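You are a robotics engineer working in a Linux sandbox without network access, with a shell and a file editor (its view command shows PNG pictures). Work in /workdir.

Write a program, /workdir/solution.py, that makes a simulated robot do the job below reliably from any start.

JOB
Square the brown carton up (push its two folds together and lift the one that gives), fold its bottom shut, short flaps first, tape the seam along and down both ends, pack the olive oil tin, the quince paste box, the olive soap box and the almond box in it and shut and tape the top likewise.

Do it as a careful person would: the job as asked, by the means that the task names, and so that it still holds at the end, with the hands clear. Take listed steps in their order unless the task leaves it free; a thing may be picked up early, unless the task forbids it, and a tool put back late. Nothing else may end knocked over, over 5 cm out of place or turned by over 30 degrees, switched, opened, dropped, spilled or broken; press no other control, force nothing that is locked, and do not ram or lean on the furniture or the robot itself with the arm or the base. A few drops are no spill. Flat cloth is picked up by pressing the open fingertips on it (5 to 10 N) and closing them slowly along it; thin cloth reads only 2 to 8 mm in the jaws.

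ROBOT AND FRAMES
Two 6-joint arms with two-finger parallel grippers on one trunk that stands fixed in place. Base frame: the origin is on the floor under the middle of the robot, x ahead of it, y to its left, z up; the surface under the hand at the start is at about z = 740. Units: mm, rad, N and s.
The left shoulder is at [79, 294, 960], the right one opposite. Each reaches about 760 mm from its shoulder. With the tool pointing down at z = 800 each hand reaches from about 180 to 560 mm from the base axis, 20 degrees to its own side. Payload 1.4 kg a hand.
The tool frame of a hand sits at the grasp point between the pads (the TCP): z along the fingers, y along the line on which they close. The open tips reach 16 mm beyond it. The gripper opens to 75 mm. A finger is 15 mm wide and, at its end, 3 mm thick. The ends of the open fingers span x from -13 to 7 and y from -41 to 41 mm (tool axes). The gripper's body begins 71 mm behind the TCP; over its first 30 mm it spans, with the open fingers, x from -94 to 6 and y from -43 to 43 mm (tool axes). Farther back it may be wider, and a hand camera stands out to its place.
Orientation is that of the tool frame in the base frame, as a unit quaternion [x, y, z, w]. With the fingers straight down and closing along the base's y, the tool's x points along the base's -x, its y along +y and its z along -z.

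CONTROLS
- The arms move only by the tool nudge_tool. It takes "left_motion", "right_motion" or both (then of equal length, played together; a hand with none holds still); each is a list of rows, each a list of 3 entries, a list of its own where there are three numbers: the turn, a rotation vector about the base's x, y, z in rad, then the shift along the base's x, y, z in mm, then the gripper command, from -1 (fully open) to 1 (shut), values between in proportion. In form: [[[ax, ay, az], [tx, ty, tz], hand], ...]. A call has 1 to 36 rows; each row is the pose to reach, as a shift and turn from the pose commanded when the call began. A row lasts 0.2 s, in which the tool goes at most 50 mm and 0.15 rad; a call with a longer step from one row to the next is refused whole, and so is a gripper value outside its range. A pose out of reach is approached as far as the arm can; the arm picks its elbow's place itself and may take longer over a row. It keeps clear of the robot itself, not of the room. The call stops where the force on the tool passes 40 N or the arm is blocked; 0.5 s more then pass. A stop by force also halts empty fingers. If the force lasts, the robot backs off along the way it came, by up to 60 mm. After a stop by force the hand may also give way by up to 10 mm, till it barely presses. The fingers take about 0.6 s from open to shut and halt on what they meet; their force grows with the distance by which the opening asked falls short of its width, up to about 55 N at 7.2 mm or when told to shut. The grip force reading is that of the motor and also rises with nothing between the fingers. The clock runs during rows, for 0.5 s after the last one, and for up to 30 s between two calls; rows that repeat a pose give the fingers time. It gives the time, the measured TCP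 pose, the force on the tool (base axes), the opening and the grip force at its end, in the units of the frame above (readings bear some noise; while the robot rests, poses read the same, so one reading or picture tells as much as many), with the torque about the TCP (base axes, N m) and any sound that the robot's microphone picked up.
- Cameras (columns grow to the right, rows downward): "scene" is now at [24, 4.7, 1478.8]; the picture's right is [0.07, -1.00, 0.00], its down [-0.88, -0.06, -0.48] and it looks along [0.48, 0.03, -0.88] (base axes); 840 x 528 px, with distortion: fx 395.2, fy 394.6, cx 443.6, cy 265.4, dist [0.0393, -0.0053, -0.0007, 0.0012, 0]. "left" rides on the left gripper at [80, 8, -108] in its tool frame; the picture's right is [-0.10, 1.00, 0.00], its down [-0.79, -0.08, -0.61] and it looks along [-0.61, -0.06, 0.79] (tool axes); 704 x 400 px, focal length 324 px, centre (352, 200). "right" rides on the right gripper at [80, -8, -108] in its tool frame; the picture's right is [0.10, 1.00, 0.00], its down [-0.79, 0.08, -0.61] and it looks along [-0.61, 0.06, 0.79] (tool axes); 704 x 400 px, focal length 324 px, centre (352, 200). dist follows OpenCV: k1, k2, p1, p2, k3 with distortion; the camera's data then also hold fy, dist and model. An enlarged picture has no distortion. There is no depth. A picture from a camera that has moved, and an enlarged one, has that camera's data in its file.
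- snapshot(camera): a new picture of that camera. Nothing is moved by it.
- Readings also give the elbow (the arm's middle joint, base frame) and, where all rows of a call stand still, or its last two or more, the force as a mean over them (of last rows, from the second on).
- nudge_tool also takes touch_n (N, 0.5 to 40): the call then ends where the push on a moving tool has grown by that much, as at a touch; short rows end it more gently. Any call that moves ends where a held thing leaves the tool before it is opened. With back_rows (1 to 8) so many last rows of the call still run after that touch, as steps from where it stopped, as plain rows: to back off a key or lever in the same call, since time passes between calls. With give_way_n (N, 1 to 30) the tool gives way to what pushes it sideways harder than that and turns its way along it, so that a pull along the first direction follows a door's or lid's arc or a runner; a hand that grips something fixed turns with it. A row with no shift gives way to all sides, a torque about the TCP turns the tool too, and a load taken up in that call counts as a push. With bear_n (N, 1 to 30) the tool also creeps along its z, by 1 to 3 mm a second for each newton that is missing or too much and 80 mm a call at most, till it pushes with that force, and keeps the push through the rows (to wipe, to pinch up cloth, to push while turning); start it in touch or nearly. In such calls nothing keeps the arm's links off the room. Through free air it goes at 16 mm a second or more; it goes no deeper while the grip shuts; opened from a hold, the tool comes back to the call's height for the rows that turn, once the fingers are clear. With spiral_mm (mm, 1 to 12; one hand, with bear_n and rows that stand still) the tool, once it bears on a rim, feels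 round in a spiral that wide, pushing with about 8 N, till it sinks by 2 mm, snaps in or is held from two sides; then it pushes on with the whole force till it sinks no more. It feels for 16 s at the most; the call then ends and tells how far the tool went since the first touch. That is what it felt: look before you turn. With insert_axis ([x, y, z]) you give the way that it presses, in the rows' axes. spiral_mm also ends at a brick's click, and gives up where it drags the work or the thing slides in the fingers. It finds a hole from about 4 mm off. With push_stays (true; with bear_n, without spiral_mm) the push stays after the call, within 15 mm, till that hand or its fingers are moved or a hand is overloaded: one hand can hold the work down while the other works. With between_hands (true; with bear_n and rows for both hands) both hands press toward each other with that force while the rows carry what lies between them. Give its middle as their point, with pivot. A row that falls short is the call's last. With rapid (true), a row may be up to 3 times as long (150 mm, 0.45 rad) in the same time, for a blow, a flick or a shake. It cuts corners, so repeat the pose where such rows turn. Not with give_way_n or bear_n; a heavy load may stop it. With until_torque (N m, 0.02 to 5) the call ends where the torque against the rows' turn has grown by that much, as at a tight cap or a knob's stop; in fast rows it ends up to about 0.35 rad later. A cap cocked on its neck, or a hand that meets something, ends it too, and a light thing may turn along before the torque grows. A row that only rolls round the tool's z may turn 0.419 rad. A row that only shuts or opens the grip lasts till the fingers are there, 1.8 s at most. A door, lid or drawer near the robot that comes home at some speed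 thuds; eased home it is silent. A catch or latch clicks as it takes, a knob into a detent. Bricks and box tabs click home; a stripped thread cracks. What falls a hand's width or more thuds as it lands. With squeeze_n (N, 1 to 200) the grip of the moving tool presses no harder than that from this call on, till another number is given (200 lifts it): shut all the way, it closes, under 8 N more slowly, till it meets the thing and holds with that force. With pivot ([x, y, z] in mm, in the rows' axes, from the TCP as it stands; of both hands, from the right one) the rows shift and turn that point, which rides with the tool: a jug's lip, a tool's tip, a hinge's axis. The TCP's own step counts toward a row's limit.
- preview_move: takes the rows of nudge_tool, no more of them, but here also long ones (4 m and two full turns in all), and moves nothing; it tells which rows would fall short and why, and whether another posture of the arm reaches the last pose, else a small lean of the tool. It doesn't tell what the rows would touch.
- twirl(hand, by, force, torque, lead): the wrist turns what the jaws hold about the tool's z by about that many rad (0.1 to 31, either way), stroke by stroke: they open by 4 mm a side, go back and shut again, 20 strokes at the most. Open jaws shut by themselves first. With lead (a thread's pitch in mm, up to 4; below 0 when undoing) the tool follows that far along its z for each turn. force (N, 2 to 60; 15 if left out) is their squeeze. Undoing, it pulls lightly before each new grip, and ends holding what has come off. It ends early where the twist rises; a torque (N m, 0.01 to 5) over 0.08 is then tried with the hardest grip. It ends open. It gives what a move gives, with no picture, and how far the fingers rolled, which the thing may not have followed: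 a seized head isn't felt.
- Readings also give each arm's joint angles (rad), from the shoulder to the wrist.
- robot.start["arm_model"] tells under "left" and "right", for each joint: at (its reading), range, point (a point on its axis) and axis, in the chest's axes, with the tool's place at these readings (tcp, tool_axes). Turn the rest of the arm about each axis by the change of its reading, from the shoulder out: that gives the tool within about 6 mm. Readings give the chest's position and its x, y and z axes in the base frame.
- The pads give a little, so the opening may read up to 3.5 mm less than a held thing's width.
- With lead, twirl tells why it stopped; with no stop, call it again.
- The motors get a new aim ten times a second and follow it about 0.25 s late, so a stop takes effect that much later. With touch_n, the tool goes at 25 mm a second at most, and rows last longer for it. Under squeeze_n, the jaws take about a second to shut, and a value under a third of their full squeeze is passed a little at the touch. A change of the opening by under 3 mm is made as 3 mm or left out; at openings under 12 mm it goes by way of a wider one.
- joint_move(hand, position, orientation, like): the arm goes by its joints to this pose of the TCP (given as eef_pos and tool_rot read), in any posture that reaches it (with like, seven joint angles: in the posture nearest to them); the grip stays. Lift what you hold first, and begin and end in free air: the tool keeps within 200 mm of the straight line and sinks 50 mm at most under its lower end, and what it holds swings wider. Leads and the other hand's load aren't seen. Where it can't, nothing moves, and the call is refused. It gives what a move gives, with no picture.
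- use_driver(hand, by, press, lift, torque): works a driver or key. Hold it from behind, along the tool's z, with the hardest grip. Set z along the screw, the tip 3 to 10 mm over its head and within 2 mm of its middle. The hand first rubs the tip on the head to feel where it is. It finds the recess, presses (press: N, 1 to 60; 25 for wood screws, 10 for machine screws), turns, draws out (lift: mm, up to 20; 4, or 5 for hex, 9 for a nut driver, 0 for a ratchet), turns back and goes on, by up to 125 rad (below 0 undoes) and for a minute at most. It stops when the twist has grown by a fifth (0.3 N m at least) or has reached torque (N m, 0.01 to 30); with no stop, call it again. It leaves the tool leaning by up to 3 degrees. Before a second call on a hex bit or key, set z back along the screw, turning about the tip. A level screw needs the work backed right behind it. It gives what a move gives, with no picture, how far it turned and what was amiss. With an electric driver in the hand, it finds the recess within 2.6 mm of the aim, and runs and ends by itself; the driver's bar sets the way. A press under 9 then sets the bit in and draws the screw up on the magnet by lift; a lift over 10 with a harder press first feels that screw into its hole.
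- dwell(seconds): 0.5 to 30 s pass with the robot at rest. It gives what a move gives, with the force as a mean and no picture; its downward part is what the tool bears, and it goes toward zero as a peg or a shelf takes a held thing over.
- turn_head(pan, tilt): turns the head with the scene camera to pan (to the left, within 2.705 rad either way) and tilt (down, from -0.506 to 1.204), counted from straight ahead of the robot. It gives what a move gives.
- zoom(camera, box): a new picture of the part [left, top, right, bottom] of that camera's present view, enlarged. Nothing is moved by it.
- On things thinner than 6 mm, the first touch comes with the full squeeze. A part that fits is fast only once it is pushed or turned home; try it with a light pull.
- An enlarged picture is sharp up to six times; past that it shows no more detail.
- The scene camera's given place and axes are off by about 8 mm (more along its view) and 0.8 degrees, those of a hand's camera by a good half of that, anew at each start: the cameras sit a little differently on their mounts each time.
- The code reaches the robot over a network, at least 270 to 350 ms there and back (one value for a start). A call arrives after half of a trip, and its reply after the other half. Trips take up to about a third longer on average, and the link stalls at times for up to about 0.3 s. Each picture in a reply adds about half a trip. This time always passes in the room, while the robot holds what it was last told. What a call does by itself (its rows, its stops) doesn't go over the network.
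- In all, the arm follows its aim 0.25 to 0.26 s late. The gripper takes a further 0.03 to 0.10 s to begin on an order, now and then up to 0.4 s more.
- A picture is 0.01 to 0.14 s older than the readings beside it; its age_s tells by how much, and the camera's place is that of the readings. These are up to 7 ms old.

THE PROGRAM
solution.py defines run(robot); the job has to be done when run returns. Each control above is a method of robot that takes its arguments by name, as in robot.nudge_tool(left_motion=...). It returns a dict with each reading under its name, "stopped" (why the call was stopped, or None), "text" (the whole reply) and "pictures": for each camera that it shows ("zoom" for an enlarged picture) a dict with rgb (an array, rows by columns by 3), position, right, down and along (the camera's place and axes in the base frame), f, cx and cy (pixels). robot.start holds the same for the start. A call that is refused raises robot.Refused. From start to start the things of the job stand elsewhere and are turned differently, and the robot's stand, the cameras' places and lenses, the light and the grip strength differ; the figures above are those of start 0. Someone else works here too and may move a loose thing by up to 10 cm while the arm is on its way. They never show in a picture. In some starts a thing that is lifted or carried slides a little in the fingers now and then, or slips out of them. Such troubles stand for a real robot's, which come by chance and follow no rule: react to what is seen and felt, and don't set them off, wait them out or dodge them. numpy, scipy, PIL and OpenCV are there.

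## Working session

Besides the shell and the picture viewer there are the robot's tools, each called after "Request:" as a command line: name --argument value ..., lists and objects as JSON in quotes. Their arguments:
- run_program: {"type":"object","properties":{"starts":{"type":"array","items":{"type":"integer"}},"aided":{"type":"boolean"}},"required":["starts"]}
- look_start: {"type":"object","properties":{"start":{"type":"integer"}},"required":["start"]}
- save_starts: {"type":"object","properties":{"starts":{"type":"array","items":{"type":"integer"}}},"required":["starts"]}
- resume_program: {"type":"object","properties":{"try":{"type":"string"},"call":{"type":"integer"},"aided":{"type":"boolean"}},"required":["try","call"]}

Start 0 reads:
t: 0.0
left_eef_pos: [336.4, 203.1, 976.3]
left_tool_rot: [-0.001, 1.0, -0.003, -0.004]
left_contact_force: [0.5, 1.4, -0.1]
left_torque: [0.0, -0.03, -0.01]
left_grip_width: 74.9
left_grip_force: 0.1
left_joint angles: [0.29, 0.244, 0.0, 1.566, 1.339, 1.564, 0.291]
left_elbow: [140.0, 275.9, 1215.9]
right_eef_pos: [263.6, -67.5, 997.9]
right_tool_rot: [-0.001, 1.0, 0.003, -0.001]
right_contact_force: [0.6, -0.8, -0.2]
right_torque: [-0.01, -0.02, -0.03]
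right_grip_width: 74.9
right_grip_force: 0.0
right_joint angles: [0.75, 0.26, 0.0, 1.461, 1.419, 1.564, 0.749]
right_elbow: [124.0, -239.9, 1215.2]
chest position: [-0.2, 0.2, 960.2]
chest axes: [[1.0, 0.0, 0.0], [0.0, 1.0, 0.0], [0.0, 0.0, 1.0]]
head pan, tilt: [0.066, 1.072]
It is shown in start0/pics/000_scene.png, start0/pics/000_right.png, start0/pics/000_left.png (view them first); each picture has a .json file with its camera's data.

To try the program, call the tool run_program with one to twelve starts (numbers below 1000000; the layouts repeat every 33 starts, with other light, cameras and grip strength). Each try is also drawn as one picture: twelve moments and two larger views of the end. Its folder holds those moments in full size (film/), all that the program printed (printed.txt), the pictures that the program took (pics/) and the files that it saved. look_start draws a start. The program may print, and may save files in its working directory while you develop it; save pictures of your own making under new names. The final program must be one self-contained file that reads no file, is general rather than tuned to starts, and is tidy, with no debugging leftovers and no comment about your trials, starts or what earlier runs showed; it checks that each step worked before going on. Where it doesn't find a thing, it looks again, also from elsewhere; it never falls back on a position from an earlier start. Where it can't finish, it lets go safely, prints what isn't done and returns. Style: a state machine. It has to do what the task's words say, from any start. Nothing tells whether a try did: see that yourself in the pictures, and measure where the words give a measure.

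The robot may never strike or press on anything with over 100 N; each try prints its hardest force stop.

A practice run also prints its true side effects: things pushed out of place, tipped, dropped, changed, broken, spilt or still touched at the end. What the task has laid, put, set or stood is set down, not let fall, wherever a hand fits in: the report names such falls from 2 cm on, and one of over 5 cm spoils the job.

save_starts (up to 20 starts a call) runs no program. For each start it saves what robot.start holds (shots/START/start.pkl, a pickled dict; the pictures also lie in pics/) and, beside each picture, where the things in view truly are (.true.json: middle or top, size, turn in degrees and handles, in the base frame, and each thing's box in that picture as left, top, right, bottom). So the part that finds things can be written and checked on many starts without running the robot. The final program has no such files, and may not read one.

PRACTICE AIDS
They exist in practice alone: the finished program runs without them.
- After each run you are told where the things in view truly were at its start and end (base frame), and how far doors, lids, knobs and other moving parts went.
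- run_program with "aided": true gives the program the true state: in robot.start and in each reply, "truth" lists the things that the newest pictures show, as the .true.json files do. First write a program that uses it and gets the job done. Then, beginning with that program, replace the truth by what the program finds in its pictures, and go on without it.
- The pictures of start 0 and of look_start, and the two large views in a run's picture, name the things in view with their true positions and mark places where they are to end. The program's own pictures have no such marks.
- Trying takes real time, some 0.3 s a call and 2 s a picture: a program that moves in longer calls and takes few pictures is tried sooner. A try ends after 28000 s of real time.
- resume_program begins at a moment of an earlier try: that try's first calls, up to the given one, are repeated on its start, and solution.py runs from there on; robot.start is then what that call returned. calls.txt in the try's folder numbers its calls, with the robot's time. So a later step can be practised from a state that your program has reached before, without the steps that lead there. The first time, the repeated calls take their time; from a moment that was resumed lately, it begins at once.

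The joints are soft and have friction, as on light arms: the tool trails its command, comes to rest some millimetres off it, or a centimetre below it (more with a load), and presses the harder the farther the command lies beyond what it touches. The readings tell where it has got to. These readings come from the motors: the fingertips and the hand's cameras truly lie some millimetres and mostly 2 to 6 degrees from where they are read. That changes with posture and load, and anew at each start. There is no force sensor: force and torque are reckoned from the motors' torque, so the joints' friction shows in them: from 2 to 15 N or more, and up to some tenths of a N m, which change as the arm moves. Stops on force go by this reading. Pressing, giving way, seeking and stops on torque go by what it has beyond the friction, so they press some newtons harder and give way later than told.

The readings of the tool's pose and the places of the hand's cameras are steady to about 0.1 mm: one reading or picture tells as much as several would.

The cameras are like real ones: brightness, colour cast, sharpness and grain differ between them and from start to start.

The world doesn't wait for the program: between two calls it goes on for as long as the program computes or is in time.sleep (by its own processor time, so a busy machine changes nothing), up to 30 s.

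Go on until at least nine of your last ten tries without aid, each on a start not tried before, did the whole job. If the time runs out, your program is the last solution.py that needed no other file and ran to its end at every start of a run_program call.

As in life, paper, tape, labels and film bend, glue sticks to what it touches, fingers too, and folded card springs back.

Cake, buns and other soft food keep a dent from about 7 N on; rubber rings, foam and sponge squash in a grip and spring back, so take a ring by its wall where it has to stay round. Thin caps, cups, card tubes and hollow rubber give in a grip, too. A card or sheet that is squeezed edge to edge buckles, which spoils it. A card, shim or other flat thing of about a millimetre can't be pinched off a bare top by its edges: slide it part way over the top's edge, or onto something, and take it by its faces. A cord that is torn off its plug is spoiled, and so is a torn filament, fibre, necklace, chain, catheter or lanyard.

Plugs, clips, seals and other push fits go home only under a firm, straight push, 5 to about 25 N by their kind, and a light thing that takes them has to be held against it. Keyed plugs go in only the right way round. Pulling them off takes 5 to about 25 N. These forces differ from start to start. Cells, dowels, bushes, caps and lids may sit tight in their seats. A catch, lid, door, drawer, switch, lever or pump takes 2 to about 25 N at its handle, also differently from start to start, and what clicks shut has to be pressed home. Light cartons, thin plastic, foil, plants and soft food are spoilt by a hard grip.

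```bash
cd /workdir; ls -laR . | head -50; nproc; free -g; python3 -V
```

```text
.:
total 16
drwxr-xr-x  4 agent agent 4096 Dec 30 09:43 .
drwxr-xr-x 22 root  root  4096 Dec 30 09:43 ..
drwxr-xr-x  2 agent agent 4096 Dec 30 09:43 pics
drwxr-xr-x  3 agent agent 4096 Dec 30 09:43 start0

./pics:
total 8
drwxr-xr-x 2 agent agent 4096 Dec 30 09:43 .
drwxr-xr-x 4 agent agent 4096 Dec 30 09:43 ..

./start0:
total 12
drwxr-xr-x 3 agent agent 4096 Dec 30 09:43 .
drwxr-xr-x 4 agent agent 4096 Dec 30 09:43 ..
drwxr-xr-x 2 agent agent 4096 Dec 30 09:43 pics

./start0/pics:
total 1540
drwxr-xr-x 2 agent agent   4096 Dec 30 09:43 .
drwxr-xr-x 3 agent agent   4096 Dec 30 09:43 ..
-rw-r--r-- 1 agent agent    197 Jan  1  1970 000_left.json
-rw-r--r-- 1 agent agent 461544 Jan  1  1970 000_left.png
-rw-r--r-- 1 agent agent    195 Jan  1  1970 000_right.json
-rw-r--r-- 1 agent agent 389992 Jan  1  1970 000_right.png
-rw-r--r-- 1 agent agent    270 Jan  1  1970 000_scene.json
-rw-r--r-- 1 agent agent 699525 Jan  1  1970 000_scene.png
2
               total        used        free      shared  buff/cache   available
Mem:               3           0           3           0           0           3
Swap:              0           0           0
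Python 3.13.15
```

View /workdir/start0/pics/000_scene.png

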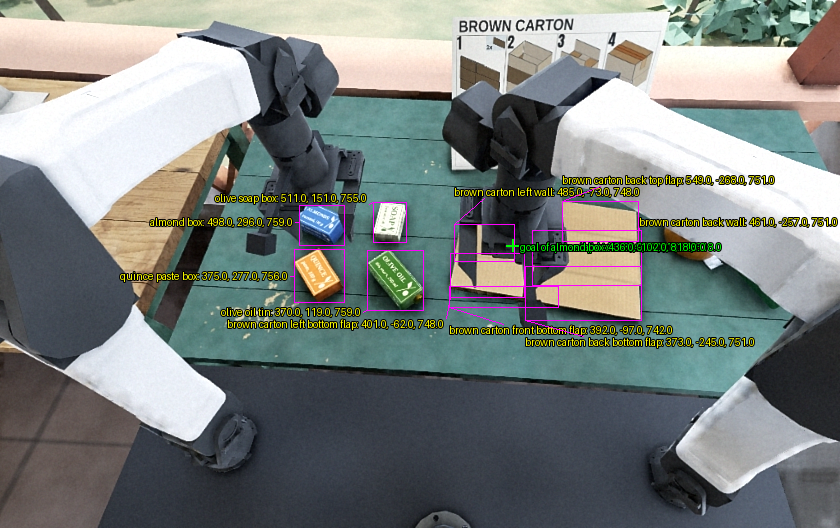

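View /workdir/start0/pics/000_right.png

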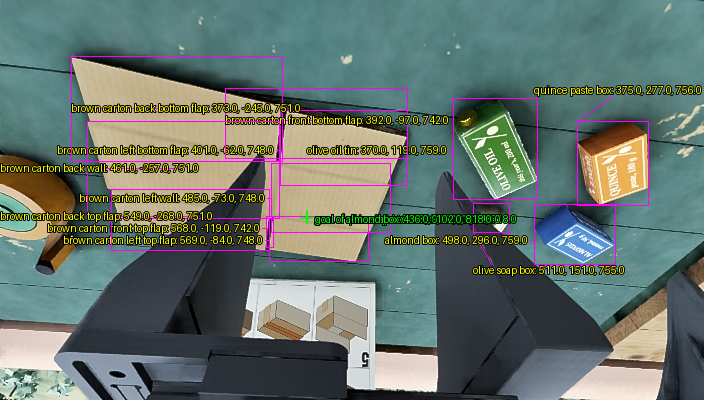

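View /workdir/start0/pics/000_left.png

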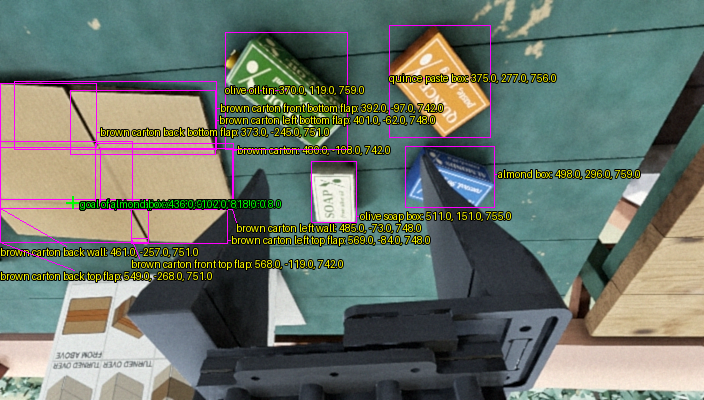

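Request:
save_starts --starts '[0,1,2,3,4,5,6,7,8,9,10,11]'

```text
shots/0: start.pkl, pics/000_scene.true.json, pics/000_right.true.json, pics/000_left.true.json
shots/1: start.pkl, pics/000_scene.true.json, pics/000_right.true.json, pics/000_left.true.json
shots/2: start.pkl, pics/000_scene.true.json, pics/000_right.true.json, pics/000_left.true.json
shots/3: start.pkl, pics/000_scene.true.json, pics/000_right.true.json, pics/000_left.true.json
shots/4: start.pkl, pics/000_scene.true.json, pics/000_right.true.json, pics/000_left.true.json
shots/5: start.pkl, pics/000_scene.true.json, pics/000_right.true.json, pics/000_left.true.json
shots/6: start.pkl, pics/000_scene.true.json, pics/000_right.true.json, pics/000_left.true.json
shots/7: start.pkl, pics/000_scene.true.json, pics/000_right.true.json, pics/000_left.true.json
shots/8: start.pkl, pics/000_scene.true.json, pics/000_right.true.json, pics/000_left.true.json
shots/9: start.pkl, pics/000_scene.true.json, pics/000_right.true.json, pics/000_left.true.json
shots/10: start.pkl, pics/000_scene.true.json, pics/000_right.true.json, pics/000_left.true.json
shots/11: start.pkl, pics/000_scene.true.json, pics/000_right.true.json, pics/000_left.true.json
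```

```bash
cd /workdir; cat start0/pics/*.json; ls -R shots | head -30
```

```text
{"position": [256.6, 211.6, 1085.2], "right": [0.0957, 0.9954, -0.0058], "down": [0.7926, -0.0726, 0.6054], "along": [0.6021, -0.0626, -0.796], "f": 324.2, "cx": 352.0, "cy": 200.0, "age_s": 0.023}{"position": [184.2, -76.5, 1106.3], "right": [-0.1004, 0.995, 0.0071], "down": [0.7881, 0.0751, 0.6109], "along": [0.6073, 0.0668, -0.7917], "f": 324.2, "cx": 352.0, "cy": 200.0, "age_s": 0.036}{"position": [24.0, 4.7, 1478.8], "right": [0.0661, -0.9978, 0.0], "down": [-0.8757, -0.058, -0.4794], "along": [0.4783, 0.0317, -0.8776], "f": 395.2, "cx": 443.6, "cy": 265.4, "fy": 394.6, "dist": [0.0393, -0.0053, -0.0007, 0.0012, 0], "model": "radial", "age_s": 0.05}shots:
0
1
10
11
2
3
4
5
6
7
8
9

shots/0:
pics
start.pkl

shots/0/pics:
000_left.json
000_left.png
000_left.true.json
000_right.json
000_right.png
000_right.true.json
000_scene.json
000_scene.png
000_scene.true.json

shots/1:
```

```bash
cd /workdir; python3 -c "
import json,pickle
for c in ['scene','right','left']:
    d=json.load(open(f'shots/0/pics/000_{c}.true.json'))
    print(c)
    if isinstance(d,list):
        for x in d: print(x)
    else: print(json.dumps(d))
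s=pickle.load(open('shots/0/start.pkl','rb'))
for k,v in s.items():
    if k!='pictures': print(k,':',v)
"; pip list 2>/dev/null
```

```text
scene
{"time_s": 0.0, "things": [{"name": "brown carton", "centre": [480.0, -108.0, 742.0], "size": [220.0, 101.0, 4.0], "yaw": -97.0, "tilt": 0, "foot_top_z": [740.0, 743.0]}, {"name": "olive oil tin", "centre": [370.0, 119.0, 759.0], "size": [123.0, 55.0, 38.0], "yaw": -137.0, "tilt": 0, "foot_top_z": [740.0, 778.0], "box": [367, 250, 423, 310]}, {"name": "brown carton inside", "top": [436.0, -102.0, 818.0], "size": [208.0, 138.0], "yaw": -97.0}, {"name": "quince paste box", "centre": [375.0, 277.0, 756.0], "size": [90.0, 56.0, 32.0], "yaw": -141.0, "tilt": 0, "foot_top_z": [740.0, 772.0], "box": [294, 249, 344, 302]}, {"name": "olive soap box", "centre": [511.0, 151.0, 755.0], "size": [80.0, 52.0, 30.0], "yaw": 176.0, "tilt": 0, "foot_top_z": [740.0, 770.0], "box": [373, 202, 406, 242]}, {"name": "almond box", "centre": [498.0, 296.0, 759.0], "size": [88.0, 54.0, 38.0], "yaw": -114.0, "tilt": 0, "foot_top_z": [740.0, 778.0], "box": [299, 205, 344, 245]}, {"name": "brown carton left bottom flap", "centre": [401.0, -62.0, 748.0], "handles": [[368.0, -82.0, 749.0]], "moves": "turns", "axis": [-0.13, -0.99, 0.03], "pivot": [438.0, -67.0, 748.0], "now": 0.0, "shut_open": [90.0, 0.0], "box": [450, 253, 524, 297]}, {"name": "brown carton front bottom flap", "centre": [392.0, -97.0, 742.0], "handles": [[367.0, -57.0, 742.0]], "moves": "turns", "axis": [0.13, 0.99, 0.0], "pivot": [430.0, -101.0, 742.0], "now": 0.0, "shut_open": [90.0, 0.0], "box": [449, 286, 558, 307]}, {"name": "brown carton back bottom flap", "centre": [373.0, -245.0, 751.0], "handles": [[339.0, -277.0, 751.0]], "moves": "turns", "axis": [-0.13, -0.99, 0.0], "pivot": [411.0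, -250.0, 751.0], "now": 0.0, "shut_open": [90.0, 0.0], "box": [525, 266, 641, 320]}, {"name": "brown carton left wall", "centre": [485.0, -73.0, 748.0], "moves": "turns", "axis": [-0.99, 0.13, 0.0], "pivot": [475.0, -148.0, 749.0], "now": 2.0, "shut_open": [90.0, 0.0], "box": [454, 224, 514, 261]}, {"name": "brown carton back wall", "centre": [461.0, -257.0, 751.0], "moves": "turns", "axis": [-0.99, 0.13, 0.0], "pivot": [447.0, -366.0, 749.0], "now": 178.0, "shut_open": [90.0, 0.0], "box": [532, 230, 641, 285]}, {"name": "brown carton left top flap", "centre": [569.0, -84.0, 748.0], "handles": [[599.0, -88.0, 748.0]], "moves": "turns", "axis": [0.13, 0.99, -0.03], "pivot": [531.0, -79.0, 748.0], "now": 0.0, "shut_open": [90.0, 0.0]}, {"name": "brown carton front top flap", "centre": [568.0, -119.0, 742.0], "handles": [[598.0, -123.0, 742.0]], "moves": "turns", "axis": [-0.13, -0.99, 0.0], "pivot": [531.0, -114.0, 742.0], "now": 0.0, "shut_open": [90.0, 0.0]}, {"name": "brown carton back top flap", "centre": [549.0, -268.0, 751.0], "handles": [[579.0, -272.0, 751.0]], "moves": "turns", "axis": [0.13, 0.99, 0.0], "pivot": [511.0, -263.0, 751.0], "now": 0.0, "shut_open": [90.0, 0.0], "box": [562, 201, 638, 241]}]}
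right
{"time_s": 0.0, "things": [{"name": "brown carton", "centre": [480.0, -108.0, 742.0], "size": [220.0, 101.0, 4.0], "yaw": -97.0, "tilt": 0, "foot_top_z": [740.0, 743.0]}, {"name": "olive oil tin", "centre": [370.0, 119.0, 759.0], "size": [123.0, 55.0, 38.0], "yaw": -137.0, "tilt": 0, "foot_top_z": [740.0, 778.0], "box": [453, 98, 537, 199]}, {"name": "brown carton inside", "top": [436.0, -102.0, 818.0], "size": [208.0, 138.0], "yaw": -97.0}, {"name": "quince paste box", "centre": [375.0, 277.0, 756.0], "size": [90.0, 56.0, 32.0], "yaw": -141.0, "tilt": 0, "foot_top_z": [740.0, 772.0], "box": [577, 121, 648, 205]}, {"name": "olive soap box", "centre": [511.0, 151.0, 755.0], "size": [80.0, 52.0, 30.0], "yaw": 176.0, "tilt": 0, "foot_top_z": [740.0, 770.0], "box": [473, 203, 509, 232]}, {"name": "almond box", "centre": [498.0, 296.0, 759.0], "size": [88.0, 54.0, 38.0], "yaw": -114.0, "tilt": 0, "foot_top_z": [740.0, 778.0], "box": [534, 204, 615, 264]}, {"name": "brown carton left bottom flap", "centre": [401.0, -62.0, 748.0], "handles": [[368.0, -82.0, 749.0]], "moves": "turns", "axis": [-0.13, -0.99, 0.03], "pivot": [438.0, -67.0, 748.0], "now": 0.0, "shut_open": [90.0, 0.0], "box": [280, 110, 407, 185]}, {"name": "brown carton front bottom flap", "centre": [392.0, -97.0, 742.0], "handles": [[367.0, -57.0, 742.0]], "moves": "turns", "axis": [0.13, 0.99, 0.0], "pivot": [430.0, -101.0, 742.0], "now": 0.0, "shut_open": [90.0, 0.0], "box": [225, 88, 407, 158]}, {"name": "brown carton back bottom flap", "centre": [373.0, -245.0, 751.0], "handles": [[339.0, -277.0, 751.0]], "moves": "turns", "axis": [-0.13, -0.99, 0.0], "pivot": [411.0, -250.0, 751.0], "now": 0.0, "shut_open": [90.0, 0.0], "box": [71, 56, 282, 161]}, {"name": "brown carton left wall", "centre": [485.0, -73.0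, 748.0], "moves": "turns", "axis": [-0.99, 0.13, 0.0], "pivot": [475.0, -148.0, 749.0], "now": 2.0, "shut_open": [90.0, 0.0], "box": [271, 163, 390, 232]}, {"name": "brown carton back wall", "centre": [461.0, -257.0, 751.0], "moves": "turns", "axis": [-0.99, 0.13, 0.0], "pivot": [447.0, -366.0, 749.0], "now": 178.0, "shut_open": [90.0, 0.0], "box": [87, 121, 279, 218]}, {"name": "brown carton left top flap", "centre": [569.0, -84.0, 748.0], "handles": [[599.0, -88.0, 748.0]], "moves": "turns", "axis": [0.13, 0.99, -0.03], "pivot": [531.0, -79.0, 748.0], "now": 0.0, "shut_open": [90.0, 0.0], "box": [269, 216, 368, 261]}, {"name": "brown carton front top flap", "centre": [568.0, -119.0, 742.0], "handles": [[598.0, -123.0, 742.0]], "moves": "turns", "axis": [-0.13, -0.99, 0.0], "pivot": [531.0, -114.0, 742.0], "now": 0.0, "shut_open": [90.0, 0.0], "box": [266, 216, 273, 247]}, {"name": "brown carton back top flap", "centre": [549.0, -268.0, 751.0], "handles": [[579.0, -272.0, 751.0]], "moves": "turns", "axis": [0.13, 0.99, 0.0], "pivot": [511.0, -263.0, 751.0], "now": 0.0, "shut_open": [90.0, 0.0], "box": [111, 189, 269, 250]}]}
left
{"time_s": 0.0, "things": [{"name": "brown carton", "centre": [480.0, -108.0, 742.0], "size": [220.0, 101.0, 4.0], "yaw": -97.0, "tilt": 0, "foot_top_z": [740.0, 743.0], "box": [95, 143, 233, 204]}, {"name": "olive oil tin", "centre": [370.0, 119.0, 759.0], "size": [123.0, 55.0, 38.0], "yaw": -137.0, "tilt": 0, "foot_top_z": [740.0, 778.0], "box": [225, 32, 347, 149]}, {"name": "brown carton inside", "top": [436.0, -102.0, 818.0], "size": [208.0, 138.0], "yaw": -97.0}, {"name": "quince paste box", "centre": [375.0, 277.0, 756.0], "size": [90.0, 56.0, 32.0], "yaw": -141.0, "tilt": 0, "foot_top_z": [740.0, 772.0], "box": [389, 25, 490, 137]}, {"name":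 "olive soap box", "centre": [511.0, 151.0, 755.0], "size": [80.0, 52.0, 30.0], "yaw": 176.0, "tilt": 0, "foot_top_z": [740.0, 770.0], "box": [311, 161, 356, 222]}, {"name": "almond box", "centre": [498.0, 296.0, 759.0], "size": [88.0, 54.0, 38.0], "yaw": -114.0, "tilt": 0, "foot_top_z": [740.0, 778.0], "box": [405, 146, 494, 207]}, {"name": "brown carton left bottom flap", "centre": [401.0, -62.0, 748.0], "handles": [[368.0, -82.0, 749.0]], "moves": "turns", "axis": [-0.13, -0.99, 0.03], "pivot": [438.0, -67.0, 748.0], "now": 0.0, "shut_open": [90.0, 0.0], "box": [70, 90, 215, 154]}, {"name": "brown carton front bottom flap", "centre": [392.0, -97.0, 742.0], "handles": [[367.0, -57.0, 742.0]], "moves": "turns", "axis": [0.13, 0.99, 0.0], "pivot": [430.0, -101.0, 742.0], "now": 0.0, "shut_open": [90.0, 0.0], "box": [14, 81, 216, 149]}, {"name": "brown carton back bottom flap", "centre": [373.0, -245.0, 751.0], "handles": [[339.0, -277.0, 751.0]], "moves": "turns", "axis": [-0.13, -0.99, 0.0], "pivot": [411.0, -250.0, 751.0], "now": 0.0, "shut_open": [90.0, 0.0], "box": [0, 83, 96, 147]}, {"name": "brown carton left wall", "centre": [485.0, -73.0, 748.0], "moves": "turns", "axis": [-0.99, 0.13, 0.0], "pivot": [475.0, -148.0, 749.0], "now": 2.0, "shut_open": [90.0, 0.0], "box": [100, 148, 232, 209]}, {"name": "brown carton back wall", "centre": [461.0, -257.0, 751.0], "moves": "turns", "axis": [-0.99, 0.13, 0.0], "pivot": [447.0, -366.0, 749.0], "now": 178.0, "shut_open": [90.0, 0.0], "box": [0, 141, 132, 208]}, {"name": "brown carton left top flap", "centre": [569.0, -84.0, 748.0], "handles": [[599.0, -88.0, 748.0]], "moves": "turns", "axis": [0.13, 0.99, -0.03], "pivot": [531.0, -79.0, 748.0], "now": 0.0, "shut_open": [90.0, 0.0], "box": [131, 205, 227, 243]}, {"name": "brown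 carton front top flap", "centre": [568.0, -119.0, 742.0], "handles": [[598.0, -123.0, 742.0]], "moves": "turns", "axis": [-0.13, -0.99, 0.0], "pivot": [531.0, -114.0, 742.0], "now": 0.0, "shut_open": [90.0, 0.0], "box": [131, 207, 148, 238]}, {"name": "brown carton back top flap", "centre": [549.0, -268.0, 751.0], "handles": [[579.0, -272.0, 751.0]], "moves": "turns", "axis": [0.13, 0.99, 0.0], "pivot": [511.0, -263.0, 751.0], "now": 0.0, "shut_open": [90.0, 0.0], "box": [0, 199, 148, 242]}]}
stopped : None
text : t: 0.0
left_eef_pos: [336.4, 203.1, 976.3]
left_tool_rot: [-0.001, 1.0, -0.003, -0.004]
left_contact_force: [0.5, 1.4, -0.1]
left_torque: [0.0, -0.03, -0.01]
left_grip_width: 74.9
left_grip_force: 0.1
left_joint angles: [0.29, 0.244, 0.0, 1.566, 1.339, 1.564, 0.291]
left_elbow: [140.0, 275.9, 1215.9]
right_eef_pos: [263.6, -67.5, 997.9]
right_tool_rot: [-0.001, 1.0, 0.003, -0.001]
right_contact_force: [0.6, -0.8, -0.2]
right_torque: [-0.01, -0.02, -0.03]
right_grip_width: 74.9
right_grip_force: 0.0
right_joint angles: [0.75, 0.26, 0.0, 1.461, 1.419, 1.564, 0.749]
right_elbow: [124.0, -239.9, 1215.2]
chest position: [-0.2, 0.2, 960.2]
chest axes: [[1.0, 0.0, 0.0], [0.0, 1.0, 0.0], [0.0, 0.0, 1.0]]
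head pan, tilt: [0.066, 1.072]
t : 0.0
left_eef_pos : [336.4, 203.1, 976.3]
left_tool_rot : [-0.001, 1.0, -0.003, -0.004]
left_contact_force : [0.5, 1.4, -0.1]
left_torque : [0.0, -0.03, -0.01]
left_grip_width : 74.9
left_grip_force : 0.1
left_joint angles : [0.29, 0.244, 0.0, 1.566, 1.339, 1.564, 0.291]
left_elbow : [140.0, 275.9, 1215.9]
right_eef_pos : [263.6, -67.5, 997.9]
right_tool_rot : [-0.001, 1.0, 0.003, -0.001]
right_contact_force : [0.6, -0.8, -0.2]
right_torque : [-0.01, -0.02, -0.03]
right_grip_width : 74.9
right_grip_force : 0.0
right_joint angles : [0.75, 0.26, 0.0, 1.461, 1.419, 1.564, 0.749]
right_elbow : [124.0, -239.9, 1215.2]
chest position : [-0.2, 0.2, 960.2]
chest axes : [[1.0, 0.0, 0.0], [0.0, 1.0, 0.0], [0.0, 0.0, 1.0]]
head pan, tilt : [0.066, 1.072]
arm_model : {'left': {'at': [0.2899, 0.2447, 0.0, 1.56521, 1.33884, 1.56347, 0.29095], 'range': [[-2.58309, 3.01942], [-1.53589, 2.05949], [0.0, 0.0], [0.03491, 3.05433], [-1.53589, 1.53589], [0.03491, 3.10669], [-2.05949, 2.05949]], 'point': [[60.0, 300.0, -40.9], [79.2, 294.3, 0.0], [79.2, 294.3, 0.0], [140.4, 276.0, 256.1], [382.1, 203.9, 256.4], [419.5, 192.7, 182.2], [381.3, 203.9, 147.1]], 'axis': [[0.0, 0.0, -1.0], [0.2859, 0.9583, 0.0], [0.0, 0.0, 0.0], [0.2859, 0.9583, 0.0], [0.2859, 0.9583, 0.0], [0.9582, -0.2859, -0.0071], [0.0089, 0.0051, 0.9999]], 'slides': [False, False, False, False, False, False, False], 'tcp': [336.2, 203.1, 16.5], 'tool_axes': [[-1.0, -0.001, 0.0089], [-0.001, 1.0, -0.005], [-0.0089, -0.0051, -0.9999]]}, 'right': {'at': [0.75119, 0.25953, 0.0, 1.46032, 1.41878, 1.56469, 0.74875], 'range': [[-2.58309, 3.01942], [-1.53589, 2.05949], [0.0, 0.0], [0.03491, 3.05433], [-1.53589, 1.53589], [0.03491, 3.10669], [-2.05949, 2.05949]], 'point': [[60.0, -300.0, -40.9], [74.6,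 -286.3, 0.0], [74.6, -286.3, 0.0], [124.1, -240.1, 255.2], [307.7, -68.6, 278.1], [336.8, -41.5, 204.2], [307.8, -68.3, 168.8]], 'axis': [[0.0, 0.0, 1.0], [-0.6825, 0.7309, 0.0], [0.0, 0.0, 0.0], [-0.6825, 0.7309, 0.0], [-0.6825, 0.7309, 0.0], [-0.7309, -0.6825, -0.003], [-0.002, 0.0066, -1.0]], 'slides': [False, False, False, False, False, False, False], 'tcp': [263.6, -67.5, 37.9], 'tool_axes': [[-1.0, -0.0024, 0.002], [-0.0024, 1.0, 0.0066], [-0.002, 0.0066, -1.0]]}}
```

View /workdir/shots/0/pics/000_scene.png

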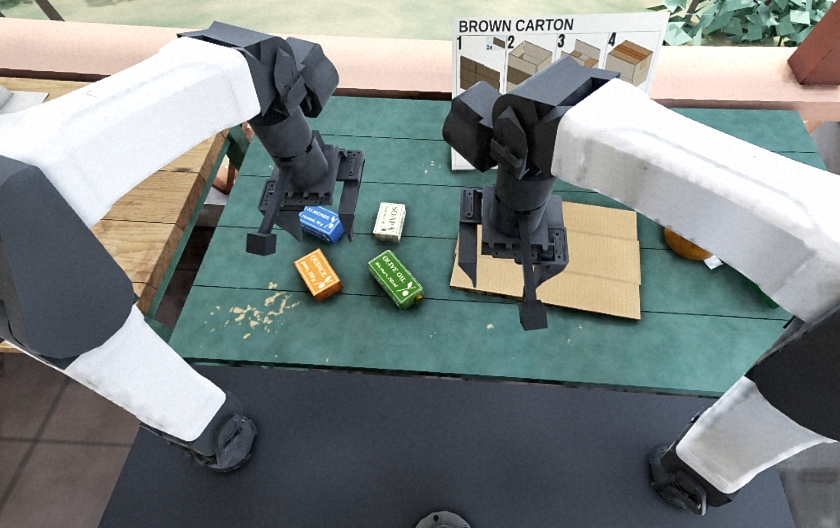

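Request:
save_starts --starts '[12,13,14,15,16,17,18,19]'

```text
shots/12: start.pkl, pics/000_scene.true.json, pics/000_right.true.json, pics/000_left.true.json
shots/13: start.pkl, pics/000_scene.true.json, pics/000_right.true.json, pics/000_left.true.json
shots/14: start.pkl, pics/000_scene.true.json, pics/000_right.true.json, pics/000_left.true.json
shots/15: start.pkl, pics/000_scene.true.json, pics/000_right.true.json, pics/000_left.true.json
shots/16: start.pkl, pics/000_scene.true.json, pics/000_right.true.json, pics/000_left.true.json
shots/17: start.pkl, pics/000_scene.true.json, pics/000_right.true.json, pics/000_left.true.json
shots/18: start.pkl, pics/000_scene.true.json, pics/000_right.true.json, pics/000_left.true.json
shots/19: start.pkl, pics/000_scene.true.json, pics/000_right.true.json, pics/000_left.true.json
```

```bash
cd /workdir; cat > montage.py <<'E'
import sys
from PIL import Image, ImageDraw
def montage(files,out,cols=3,w=600,labels=None):
    ims=[Image.open(f).convert('RGB') for f in files]
    hs=[int(i.height*w/i.width) for i in ims]
    h=max(hs)
    rows=(len(ims)+cols-1)//cols
    M=Image.new('RGB',(cols*w,rows*h))
    for k,i in enumerate(ims):
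        i=i.resize((w,hs[k]),Image.LANCZOS)
        d=ImageDraw.Draw(i); t=(labels[k] if labels else '/'.join(files[k].split('/')[-3:]))
        d.rectangle([0,0,6*len(t)+4,12],fill='black'); d.text((2,0),t,fill='yellow')
        M.paste(i,((k%cols)*w,(k//cols)*h))
    M.save(out)
if __name__=='__main__':
    montage(sys.argv[4:],sys.argv[1],int(sys.argv[2]),int(sys.argv[3]))
E
python3 montage.py m.png 3 620 $(for i in 1 2 3 4 5 6 7 8 9 10 11 12; do echo shots/$i/pics/000_scene.png; done)
python3 -c "
import json
for i in range(20):
    seen={}
    for c in ['scene','right','left']:
        d=json.load(open(f'shots/{i}/pics/000_{c}.true.json'))
        for t in d['things']: seen[t['name']]=t
    print(i)
    for n,t in seen.items():
        if 'flap' in n or 'wall' in n: continue
        print('   ',n,t.get('centre',t.get('top')),t.get('size'),t.get('yaw'))
" | head -90
```

```text
0
    brown carton [480.0, -108.0, 742.0] [220.0, 101.0, 4.0] -97.0
    olive oil tin [370.0, 119.0, 759.0] [123.0, 55.0, 38.0] -137.0
    brown carton inside [436.0, -102.0, 818.0] [208.0, 138.0] -97.0
    quince paste box [375.0, 277.0, 756.0] [90.0, 56.0, 32.0] -141.0
    olive soap box [511.0, 151.0, 755.0] [80.0, 52.0, 30.0] 176.0
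    almond box [498.0, 296.0, 759.0] [88.0, 54.0, 38.0] -114.0
1
    brown carton [496.0, -195.0, 742.0] [220.0, 101.0, 4.0] -76.0
    olive oil tin [690.0, -1.0, 759.0] [123.0, 55.0, 38.0] -112.0
    brown carton inside [453.0, -205.0, 818.0] [208.0, 138.0] -76.0
    quince paste box [633.0, 166.0, 756.0] [90.0, 56.0, 32.0] 180.0
    olive soap box [511.0, 106.0, 755.0] [80.0, 52.0, 30.0] 140.0
    almond box [580.0, 0.0, 759.0] [88.0, 54.0, 38.0] -174.0
    spindle block [500.0, 688.0, 755.0] [56.0, 56.0, 30.0] -90.0
2
    brown carton [550.0, -276.0, 742.0] [220.0, 101.0, 4.0] -129.0
    olive oil tin [391.0, -94.0, 759.0] [123.0, 55.0, 38.0] -163.0
    brown carton inside [515.0, -248.0, 818.0] [208.0, 138.0] -129.0
    quince paste box [549.0, 97.0, 756.0] [90.0, 56.0, 32.0] 21.0
    olive soap box [603.0, -84.0, 755.0] [80.0, 52.0, 30.0] -171.0
    almond box [680.0, 38.0, 759.0] [88.0, 54.0, 38.0] 25.0
    spindle block [450.0, 688.0, 755.0] [56.0, 56.0, 30.0] -90.0
3
    brown carton [448.0, -93.0, 742.0] [220.0, 101.0, 4.0] -65.0
    olive oil tin [487.0, 156.0, 759.0] [123.0, 55.0, 38.0] 33.0
    brown carton inside [408.0, -112.0, 818.0] [208.0, 138.0] -65.0
    quince paste box [422.0, 323.0, 756.0] [90.0, 56.0, 32.0] -180.0
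    olive soap box [668.0, 104.0, 755.0] [80.0, 52.0, 30.0] -172.0
    almond box [673.0, 267.0, 759.0] [88.0, 54.0, 38.0] -62.0
4
    brown carton [379.0, -308.0, 742.0] [220.0, 101.0, 4.0] -71.0
    olive oil tin [398.0, -88.0, 759.0] [123.0, 55.0, 38.0] 80.0
    brown carton inside [337.0, -322.0, 818.0] [208.0, 138.0] -71.0
    quince paste box [445.0, 65.0, 756.0] [90.0, 56.0, 32.0] -12.0
    olive soap box [560.0, 125.0, 755.0] [80.0, 52.0, 30.0] -59.0
    almond box [325.0, 64.0, 759.0] [88.0, 54.0, 38.0] -83.0
    spindle block [400.0, 688.0, 755.0] [56.0, 56.0, 30.0] -90.0
    steel press disc [560.0, 696.0, 806.0] [120.0, 120.0, 4.0] 0.0
5
    olive oil tin [428.0, 35.0, 759.0] [123.0, 55.0, 38.0] 79.0
    brown carton inside [476.0, -174.0, 818.0] [208.0, 138.0] -118.0
    quince paste box [406.0, 204.0, 756.0] [90.0, 56.0, 32.0] 26.0
    olive soap box [597.0, 14.0, 755.0] [80.0, 52.0, 30.0] 13.0
    almond box [547.0, 192.0, 759.0] [88.0, 54.0, 38.0] 179.0
6
    brown carton [461.0, -222.0, 742.0] [220.0, 101.0, 4.0] -94.0
    olive oil tin [333.0, 13.0, 759.0] [123.0, 55.0, 38.0] -133.0
    brown carton inside [417.0, -219.0, 818.0] [208.0, 138.0] -94.0
    quince paste box [383.0, 190.0, 756.0] [90.0, 56.0, 32.0] -134.0
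    olive soap box [544.0, 19.0, 755.0] [80.0, 52.0, 30.0] 77.0
    almond box [563.0, 131.0, 759.0] [88.0, 54.0, 38.0] 15.0
    spindle block [350.0, 788.0, 755.0] [56.0, 56.0, 30.0] -90.0
    steel press disc [510.0, 796.0, 806.0] [120.0, 120.0, 4.0] 0.0
7
    brown carton [504.0, -216.0, 742.0] [220.0, 101.0, 4.0] -82.0
    olive oil tin [524.0, 6.0, 759.0] [123.0, 55.0, 38.0] -154.0
    brown carton inside [460.0, -222.0, 818.0] [208.0, 138.0] -82.0
    quince paste box [373.0, -42.0, 756.0] [90.0, 56.0, 32.0] 93.0
    olive soap box [651.0, 128.0, 755.0] [80.0, 52.0, 30.0] -102.0
    almond box [461.0, 166.0, 759.0] [88.0, 54.0, 38.0] -160.0
    spindle block [450.0, 738.0, 755.0] [56.0, 56.0, 30.0] -90.0
    steel press disc [610.0, 746.0, 806.0] [120.0, 120.0, 4.0] 0.0
8
    brown carton [430.0, -135.0, 742.0] [220.0, 101.0, 4.0] -96.0
    olive oil tin [454.0, 86.0, 759.0] [123.0, 55.0, 38.0] -135.0
    brown carton inside [385.0, -130.0, 818.0] [208.0, 138.0] -96.0
    quince paste box [375.0, 231.0, 756.0] [90.0, 56.0, 32.0] 56.0
    olive soap box [620.0, 61.0, 755.0] [80.0, 52.0, 30.0] -32.0
    almond box [635.0, 278.0, 759.0] [88.0, 54.0, 38.0] 171.0
9
    olive oil tin [346.0, -20.0, 759.0] [123.0, 55.0, 38.0] -109.0
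    brown carton inside [414.0, -221.0, 818.0] [208.0, 138.0] -105.0
    quince paste box [399.0, 157.0, 756.0] [90.0, 56.0, 32.0] -49.0
    olive soap box [507.0, -50.0, 755.0] [80.0, 52.0, 30.0] -118.0
    almond box [582.0, 115.0, 759.0] [88.0, 54.0, 38.0] 121.0
    spindle block [400.0, 738.0, 755.0] [56.0, 56.0, 30.0] -90.0
    steel press disc [560.0, 746.0, 806.0] [120.0, 120.0, 4.0] 0.0
10
    brown carton [434.0, -272.0, 742.0] [220.0, 101.0, 4.0] -72.0
    olive oil tin [327.0, -34.0, 759.0] [123.0, 55.0, 38.0] 110.0
    brown carton inside [391.0, -285.0, 818.0] [208.0, 138.0] -72.0
    quince paste box [420.0, 84.0, 756.0] [90.0, 56.0, 32.0] -177.0
    olive soap box [444.0, -45.0, 755.0] [80.0, 52.0, 30.0] -142.0
    almond box [645.0, 124.0, 759.0] [88.0, 54.0, 38.0] -169.0
    spindle block [400.0, 738.0, 755.0] [56.0, 56.0, 30.0] -90.0
11
    brown carton [512.0, -103.0, 742.0] [220.0, 101.0, 4.0] -64.0
    olive oil tin [465.0, 112.0, 759.0] [123.0, 55.0, 38.0] 16.0
    brown carton inside [472.0, -122.0, 818.0] [208.0, 138.0] -64.0Exception ignored on flushing sys.stdout:
BrokenPipeError: [Errno 32] Broken pipe
```

View /workdir/m.png

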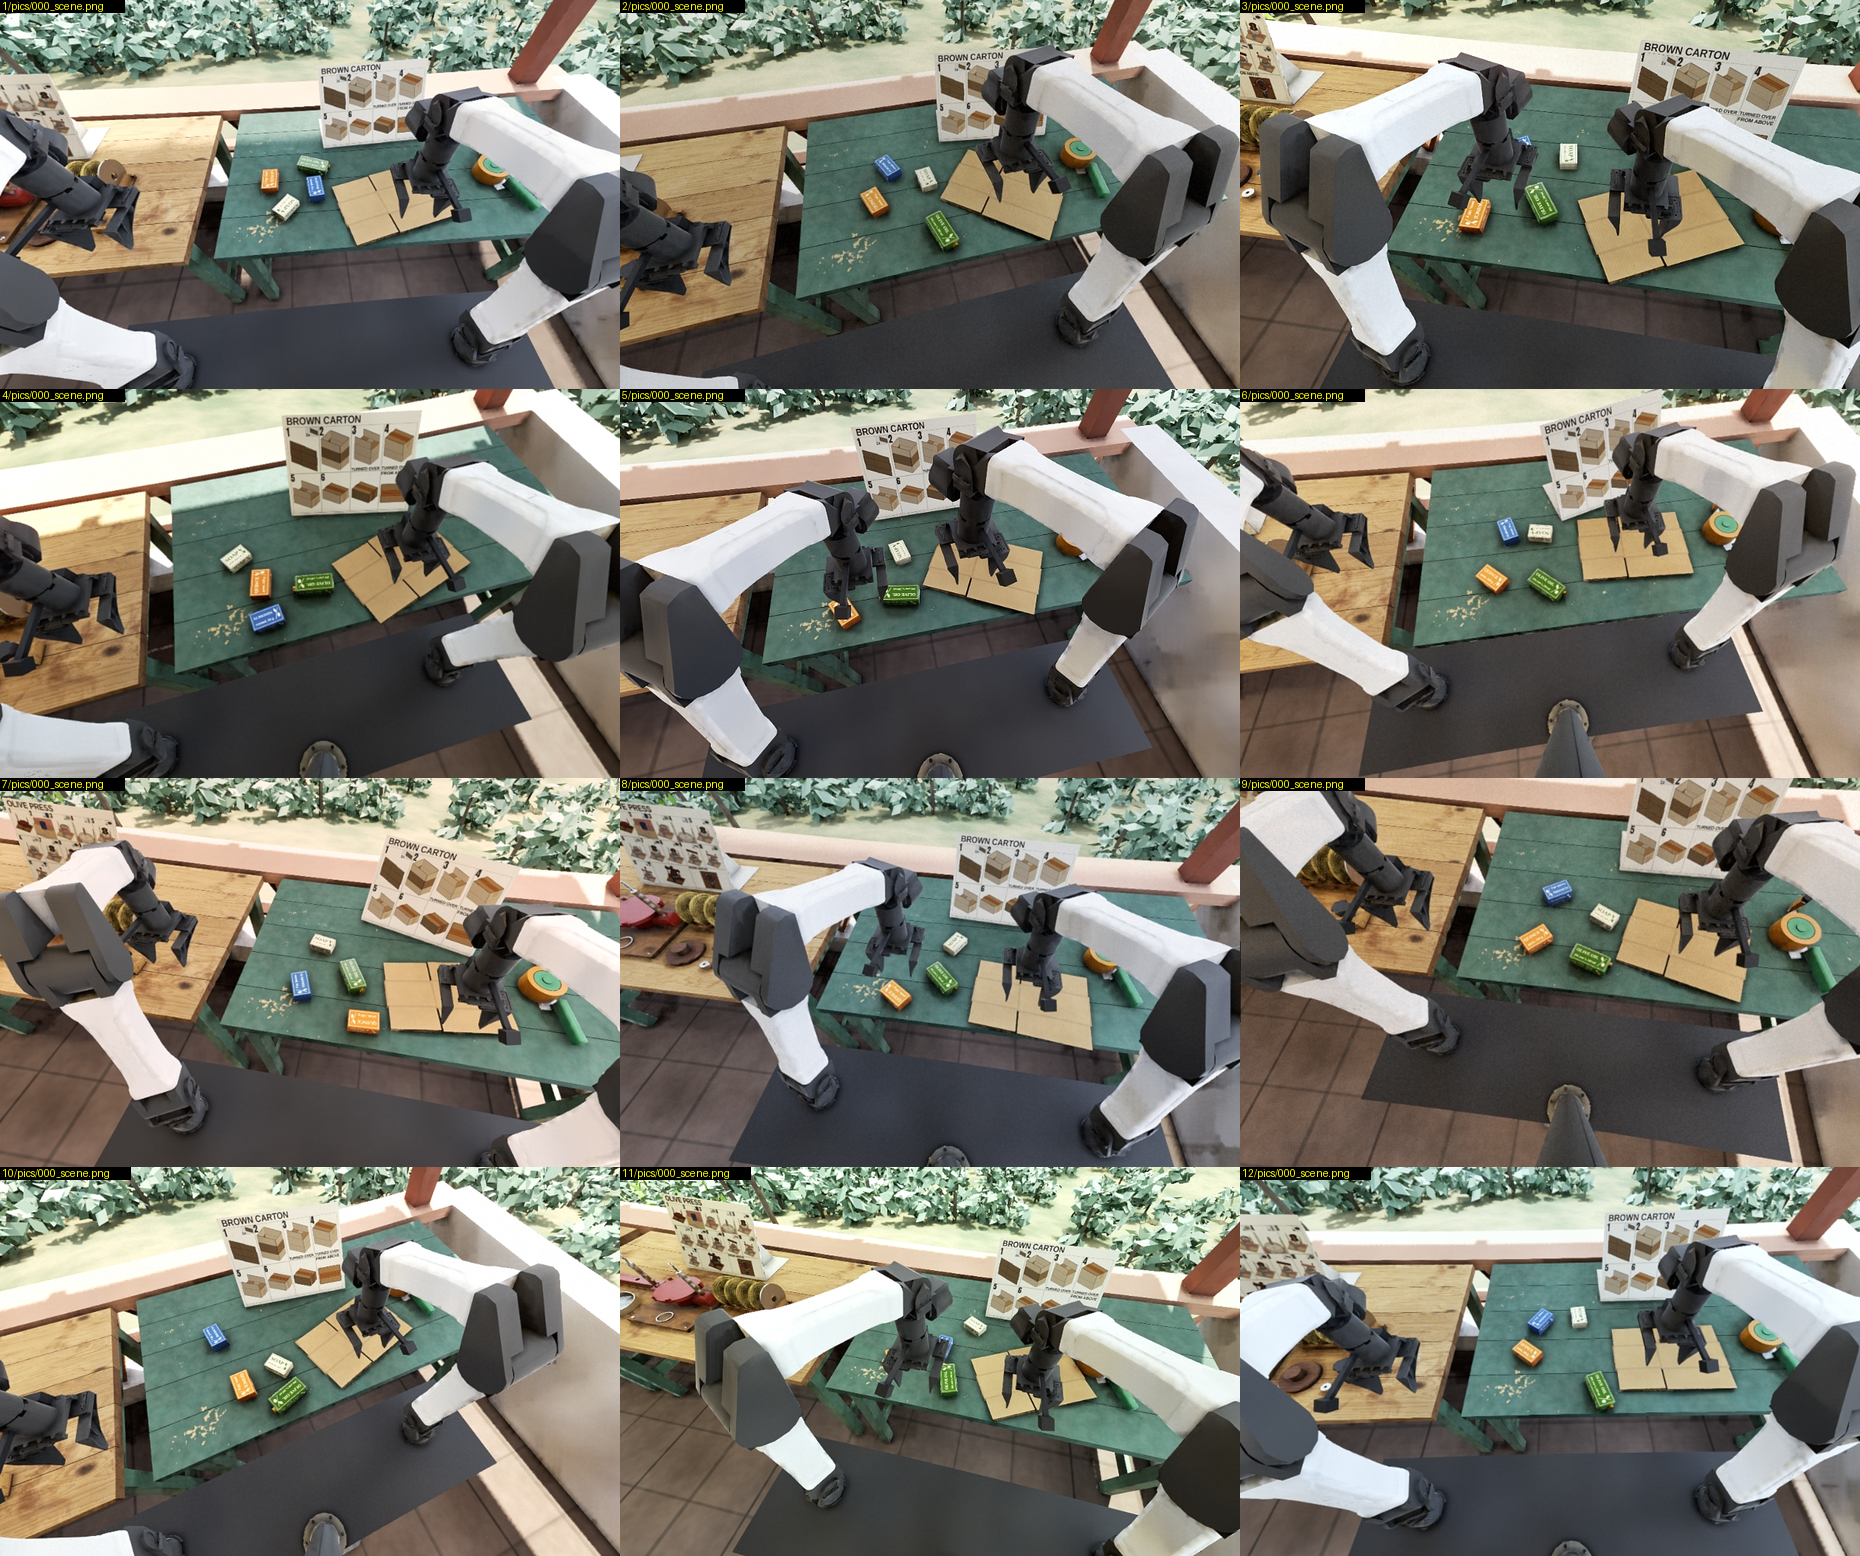

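Request:
save_starts --starts '[20,21,22,23,24,25,26,27,28,29,30,31,32]'

```text
shots/20: start.pkl, pics/000_scene.true.json, pics/000_right.true.json, pics/000_left.true.json
shots/21: start.pkl, pics/000_scene.true.json, pics/000_right.true.json, pics/000_left.true.json
shots/22: start.pkl, pics/000_scene.true.json, pics/000_right.true.json, pics/000_left.true.json
shots/23: start.pkl, pics/000_scene.true.json, pics/000_right.true.json, pics/000_left.true.json
shots/24: start.pkl, pics/000_scene.true.json, pics/000_right.true.json, pics/000_left.true.json
shots/25: start.pkl, pics/000_scene.true.json, pics/000_right.true.json, pics/000_left.true.json
shots/26: start.pkl, pics/000_scene.true.json, pics/000_right.true.json, pics/000_left.true.json
shots/27: start.pkl, pics/000_scene.true.json, pics/000_right.true.json, pics/000_left.true.json
shots/28: start.pkl, pics/000_scene.true.json, pics/000_right.true.json, pics/000_left.true.json
shots/29: start.pkl, pics/000_scene.true.json, pics/000_right.true.json, pics/000_left.true.json
shots/30: start.pkl, pics/000_scene.true.json, pics/000_right.true.json, pics/000_left.true.json
shots/31: start.pkl, pics/000_scene.true.json, pics/000_right.true.json, pics/000_left.true.json
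shots/32: start.pkl, pics/000_scene.true.json, pics/000_right.true.json, pics/000_left.true.json
```

```bash
cd /workdir; python3 -c "
import json,pickle
names=set()
for i in range(33):
    seen={}
    for c in ['scene','right','left']:
        d=json.load(open(f'shots/{i}/pics/000_{c}.true.json'))
        for t in d['things']: seen[t['name']]=t
    names|=set(seen)
    s=pickle.load(open(f'shots/{i}/start.pkl','rb'))
    def f(n):
        t=seen.get(n)
        if not t: return '-'
        c=t.get('centre',t.get('top'))
        return '%d,%d,%d'%(c[0],c[1],t.get('yaw',0))
    print(i,'|'.join(f(n) for n in ['brown carton inside','olive oil tin','quince paste box','olive soap box','almond box']), [ (n,t['centre'],t['size'],t['yaw']) for n,t in seen.items() if 'tape' in n and 'size' in t], s['chest position'][2], s['pictures']['scene']['position'],s['pictures']['scene']['f'])
print(names)
for i in [7,9]:
    d=json.load(open(f'shots/{i}/pics/000_scene.true.json'))
    for t in d['things']:
        if 'tape' in t['name']: print(t)
"
```

```text
0 436,-102,-97|370,119,-137|375,277,-141|511,151,176|498,296,-114 [] 960.2 [  24.     4.7 1478.8] 395.2
1 453,-205,-76|690,-1,-112|633,166,180|511,106,140|580,0,-174 [] 960.1 [  31.7   -6.9 1486.9] 334.6
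2 515,-248,-129|391,-94,-163|549,97,21|603,-84,-171|680,38,25 [] 960.1 [  29.6  -18.8 1486.7] 359.8
3 408,-112,-65|487,156,33|422,323,-180|668,104,-172|673,267,-62 [] 960.0 [  30.    11.6 1485.6] 425.7
4 337,-322,-71|398,-88,80|445,65,-12|560,125,-59|325,64,-83 [] 960.1 [  21.2  -19.  1478.5] 362.4
5 476,-174,-118|428,35,79|406,204,26|597,14,13|547,192,179 [] 960.0 [  24.5  -14.7 1480.6] 350.9
6 417,-219,-94|333,13,-133|383,190,-134|544,19,77|563,131,15 [] 959.8 [  17.4   -8.9 1473.6] 329.9
7 460,-222,-82|524,6,-154|373,-42,93|651,128,-102|461,166,-160 [] 960.0 [  31.7   12.8 1487.8] 358.7
8 385,-130,-96|454,86,-135|375,231,56|620,61,-32|635,278,171 [] 960.0 [  28.9    9.9 1484.2] 337.0
9 414,-221,-105|346,-20,-109|399,157,-49|507,-50,-118|582,115,121 [] 959.9 [  14.6    7.2 1471.3] 342.1
10 391,-285,-72|327,-34,110|420,84,-177|444,-45,-142|645,124,-169 [] 960.0 [  18.4  -29.9 1479.7] 325.0
11 472,-122,-64|465,112,16|529,317,-58|742,58,-122|602,164,173 [] 959.9 [  30.9   17.5 1487.8] 321.2
12 455,-275,-90|365,-101,-162|520,137,-130|679,-47,-175|658,96,144 [] 960.0 [  26.9   -2.1 1481.5] 331.2
13 450,-334,-10|421,-42,-13|428,132,-56|635,111,115|619,-86,-66 [] 960.0 [  34.   -19.3 1492.2] 432.5
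14 355,-75,-90|264,101,86|455,331,-35|545,126,119|352,225,-99 [('green tape gun', [424.0, -486.0, 769.0], [307.0, 125.0, 58.0], 10.0)] 960.0 [  21.7   14.5 1478.1] 382.5
15 456,-154,-78|472,95,-105|337,92,-58|465,252,21|669,17,164 [('green tape gun', [526.0, -522.0, 769.0], [307.0, 125.0, 58.0], 30.0)] 959.9 [  27.7    4.3 1482.4] 441.4
16 469,-266,-57|441,41,102|452,245,-177|577,193,56|715,23,-134 [] 959.9 [  41.5   13.9 1501.3] 330.4
17 360,-184,-74|617,110,156|430,83,163|545,-17,139|625,-142,114 [] 960.0 [  31.4  -24.4 1490.7] 401.3
18 329,-95,-62|395,156,-20|441,341,-77|638,110,31|631,262,-4 [] 960.1 [  26.4    9.2 1481.5] 437.4
19 434,-266,-10|370,86,179|456,183,2|496,20,129|610,126,71 [] 960.0 [  20.9  -29.8 1481.8] 422.9
20 408,-75,-108|436,326,39|487,105,17|334,181,107|703,215,-68 [] 959.9 [  29.1   34.4 1492.5] 377.2
21 437,-223,-98|393,-3,-172|425,149,-42|530,-22,94|621,23,-94 [] 960.0 [  27.9   -2.2 1482.6] 364.2
22 420,-117,-73|455,107,-118|678,207,-84|604,51,16|562,264,-84 [] 960.0 [  31.     8.1 1486.2] 339.1
23 501,-148,-121|471,26,180|391,143,-38|508,217,162|696,103,16 [] 960.1 [  27.9   -7.8 1482.9] 331.9
24 431,-172,-91|433,90,-55|453,250,-12|578,66,79|581,227,-165 [('green tape gun', [520.0, -512.0, 769.0], [307.0, 125.0, 58.0], 15.0)] 960.0 [  12.7  -11.  1470.4] 325.0
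25 452,-274,-74|456,-47,11|482,89,-28|626,33,-169|609,210,-132 [] 960.1 [  11.8  -16.  1470.6] 330.4
26 374,-67,-89|529,148,23|401,300,-3|661,112,169|633,335,164 [] 960.1 [  29.5    2.8 1484.2] 446.8
27 455,-175,-90|359,3,-100|402,192,-66|584,-6,63|535,148,9 [] 960.0 [  26.5  -12.1 1482. ] 330.5
28 411,-189,-92|428,60,-171|437,215,-68|676,-3,-121|568,41,115 [] 959.9 [ 3.130e+01 -1.000e+00  1.486e+03] 402.2
29 401,-234,-54|375,-9,-49|562,-27,-153|279,102,178|502,142,-168 [] 959.9 [  23.7  -14.2 1479.7] 321.2
30 410,-89,-72|492,117,8|454,220,169|687,134,128|700,265,65 [] 959.9 [  29.3    5.9 1484.2] 400.2
31 359,-150,-77|415,60,8|341,201,-55|557,66,97|579,193,-70 [] 960.1 [  26.5    1.5 1481.1] 391.4
32 461,-337,-84|464,-78,112|546,96,123|573,-81,63|676,-72,2 [] 959.8 [  36.   -31.4 1500.1] 393.2
{'brown carton right bottom flap', 'brown carton back wall', 'spindle block', 'green tape gun', 'brown carton back top flap', 'quince paste box', 'almond box', 'brown carton left top flap', 'olive soap box', 'brown carton front top flap', 'brown carton', 'brown carton left bottom flap', 'woven press mat', 'steel press disc', 'olive oil tin', 'brown carton right top flap', 'brown carton inside', 'brown carton left wall', 'brown carton back bottom flap', 'brown carton front bottom flap'}
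```

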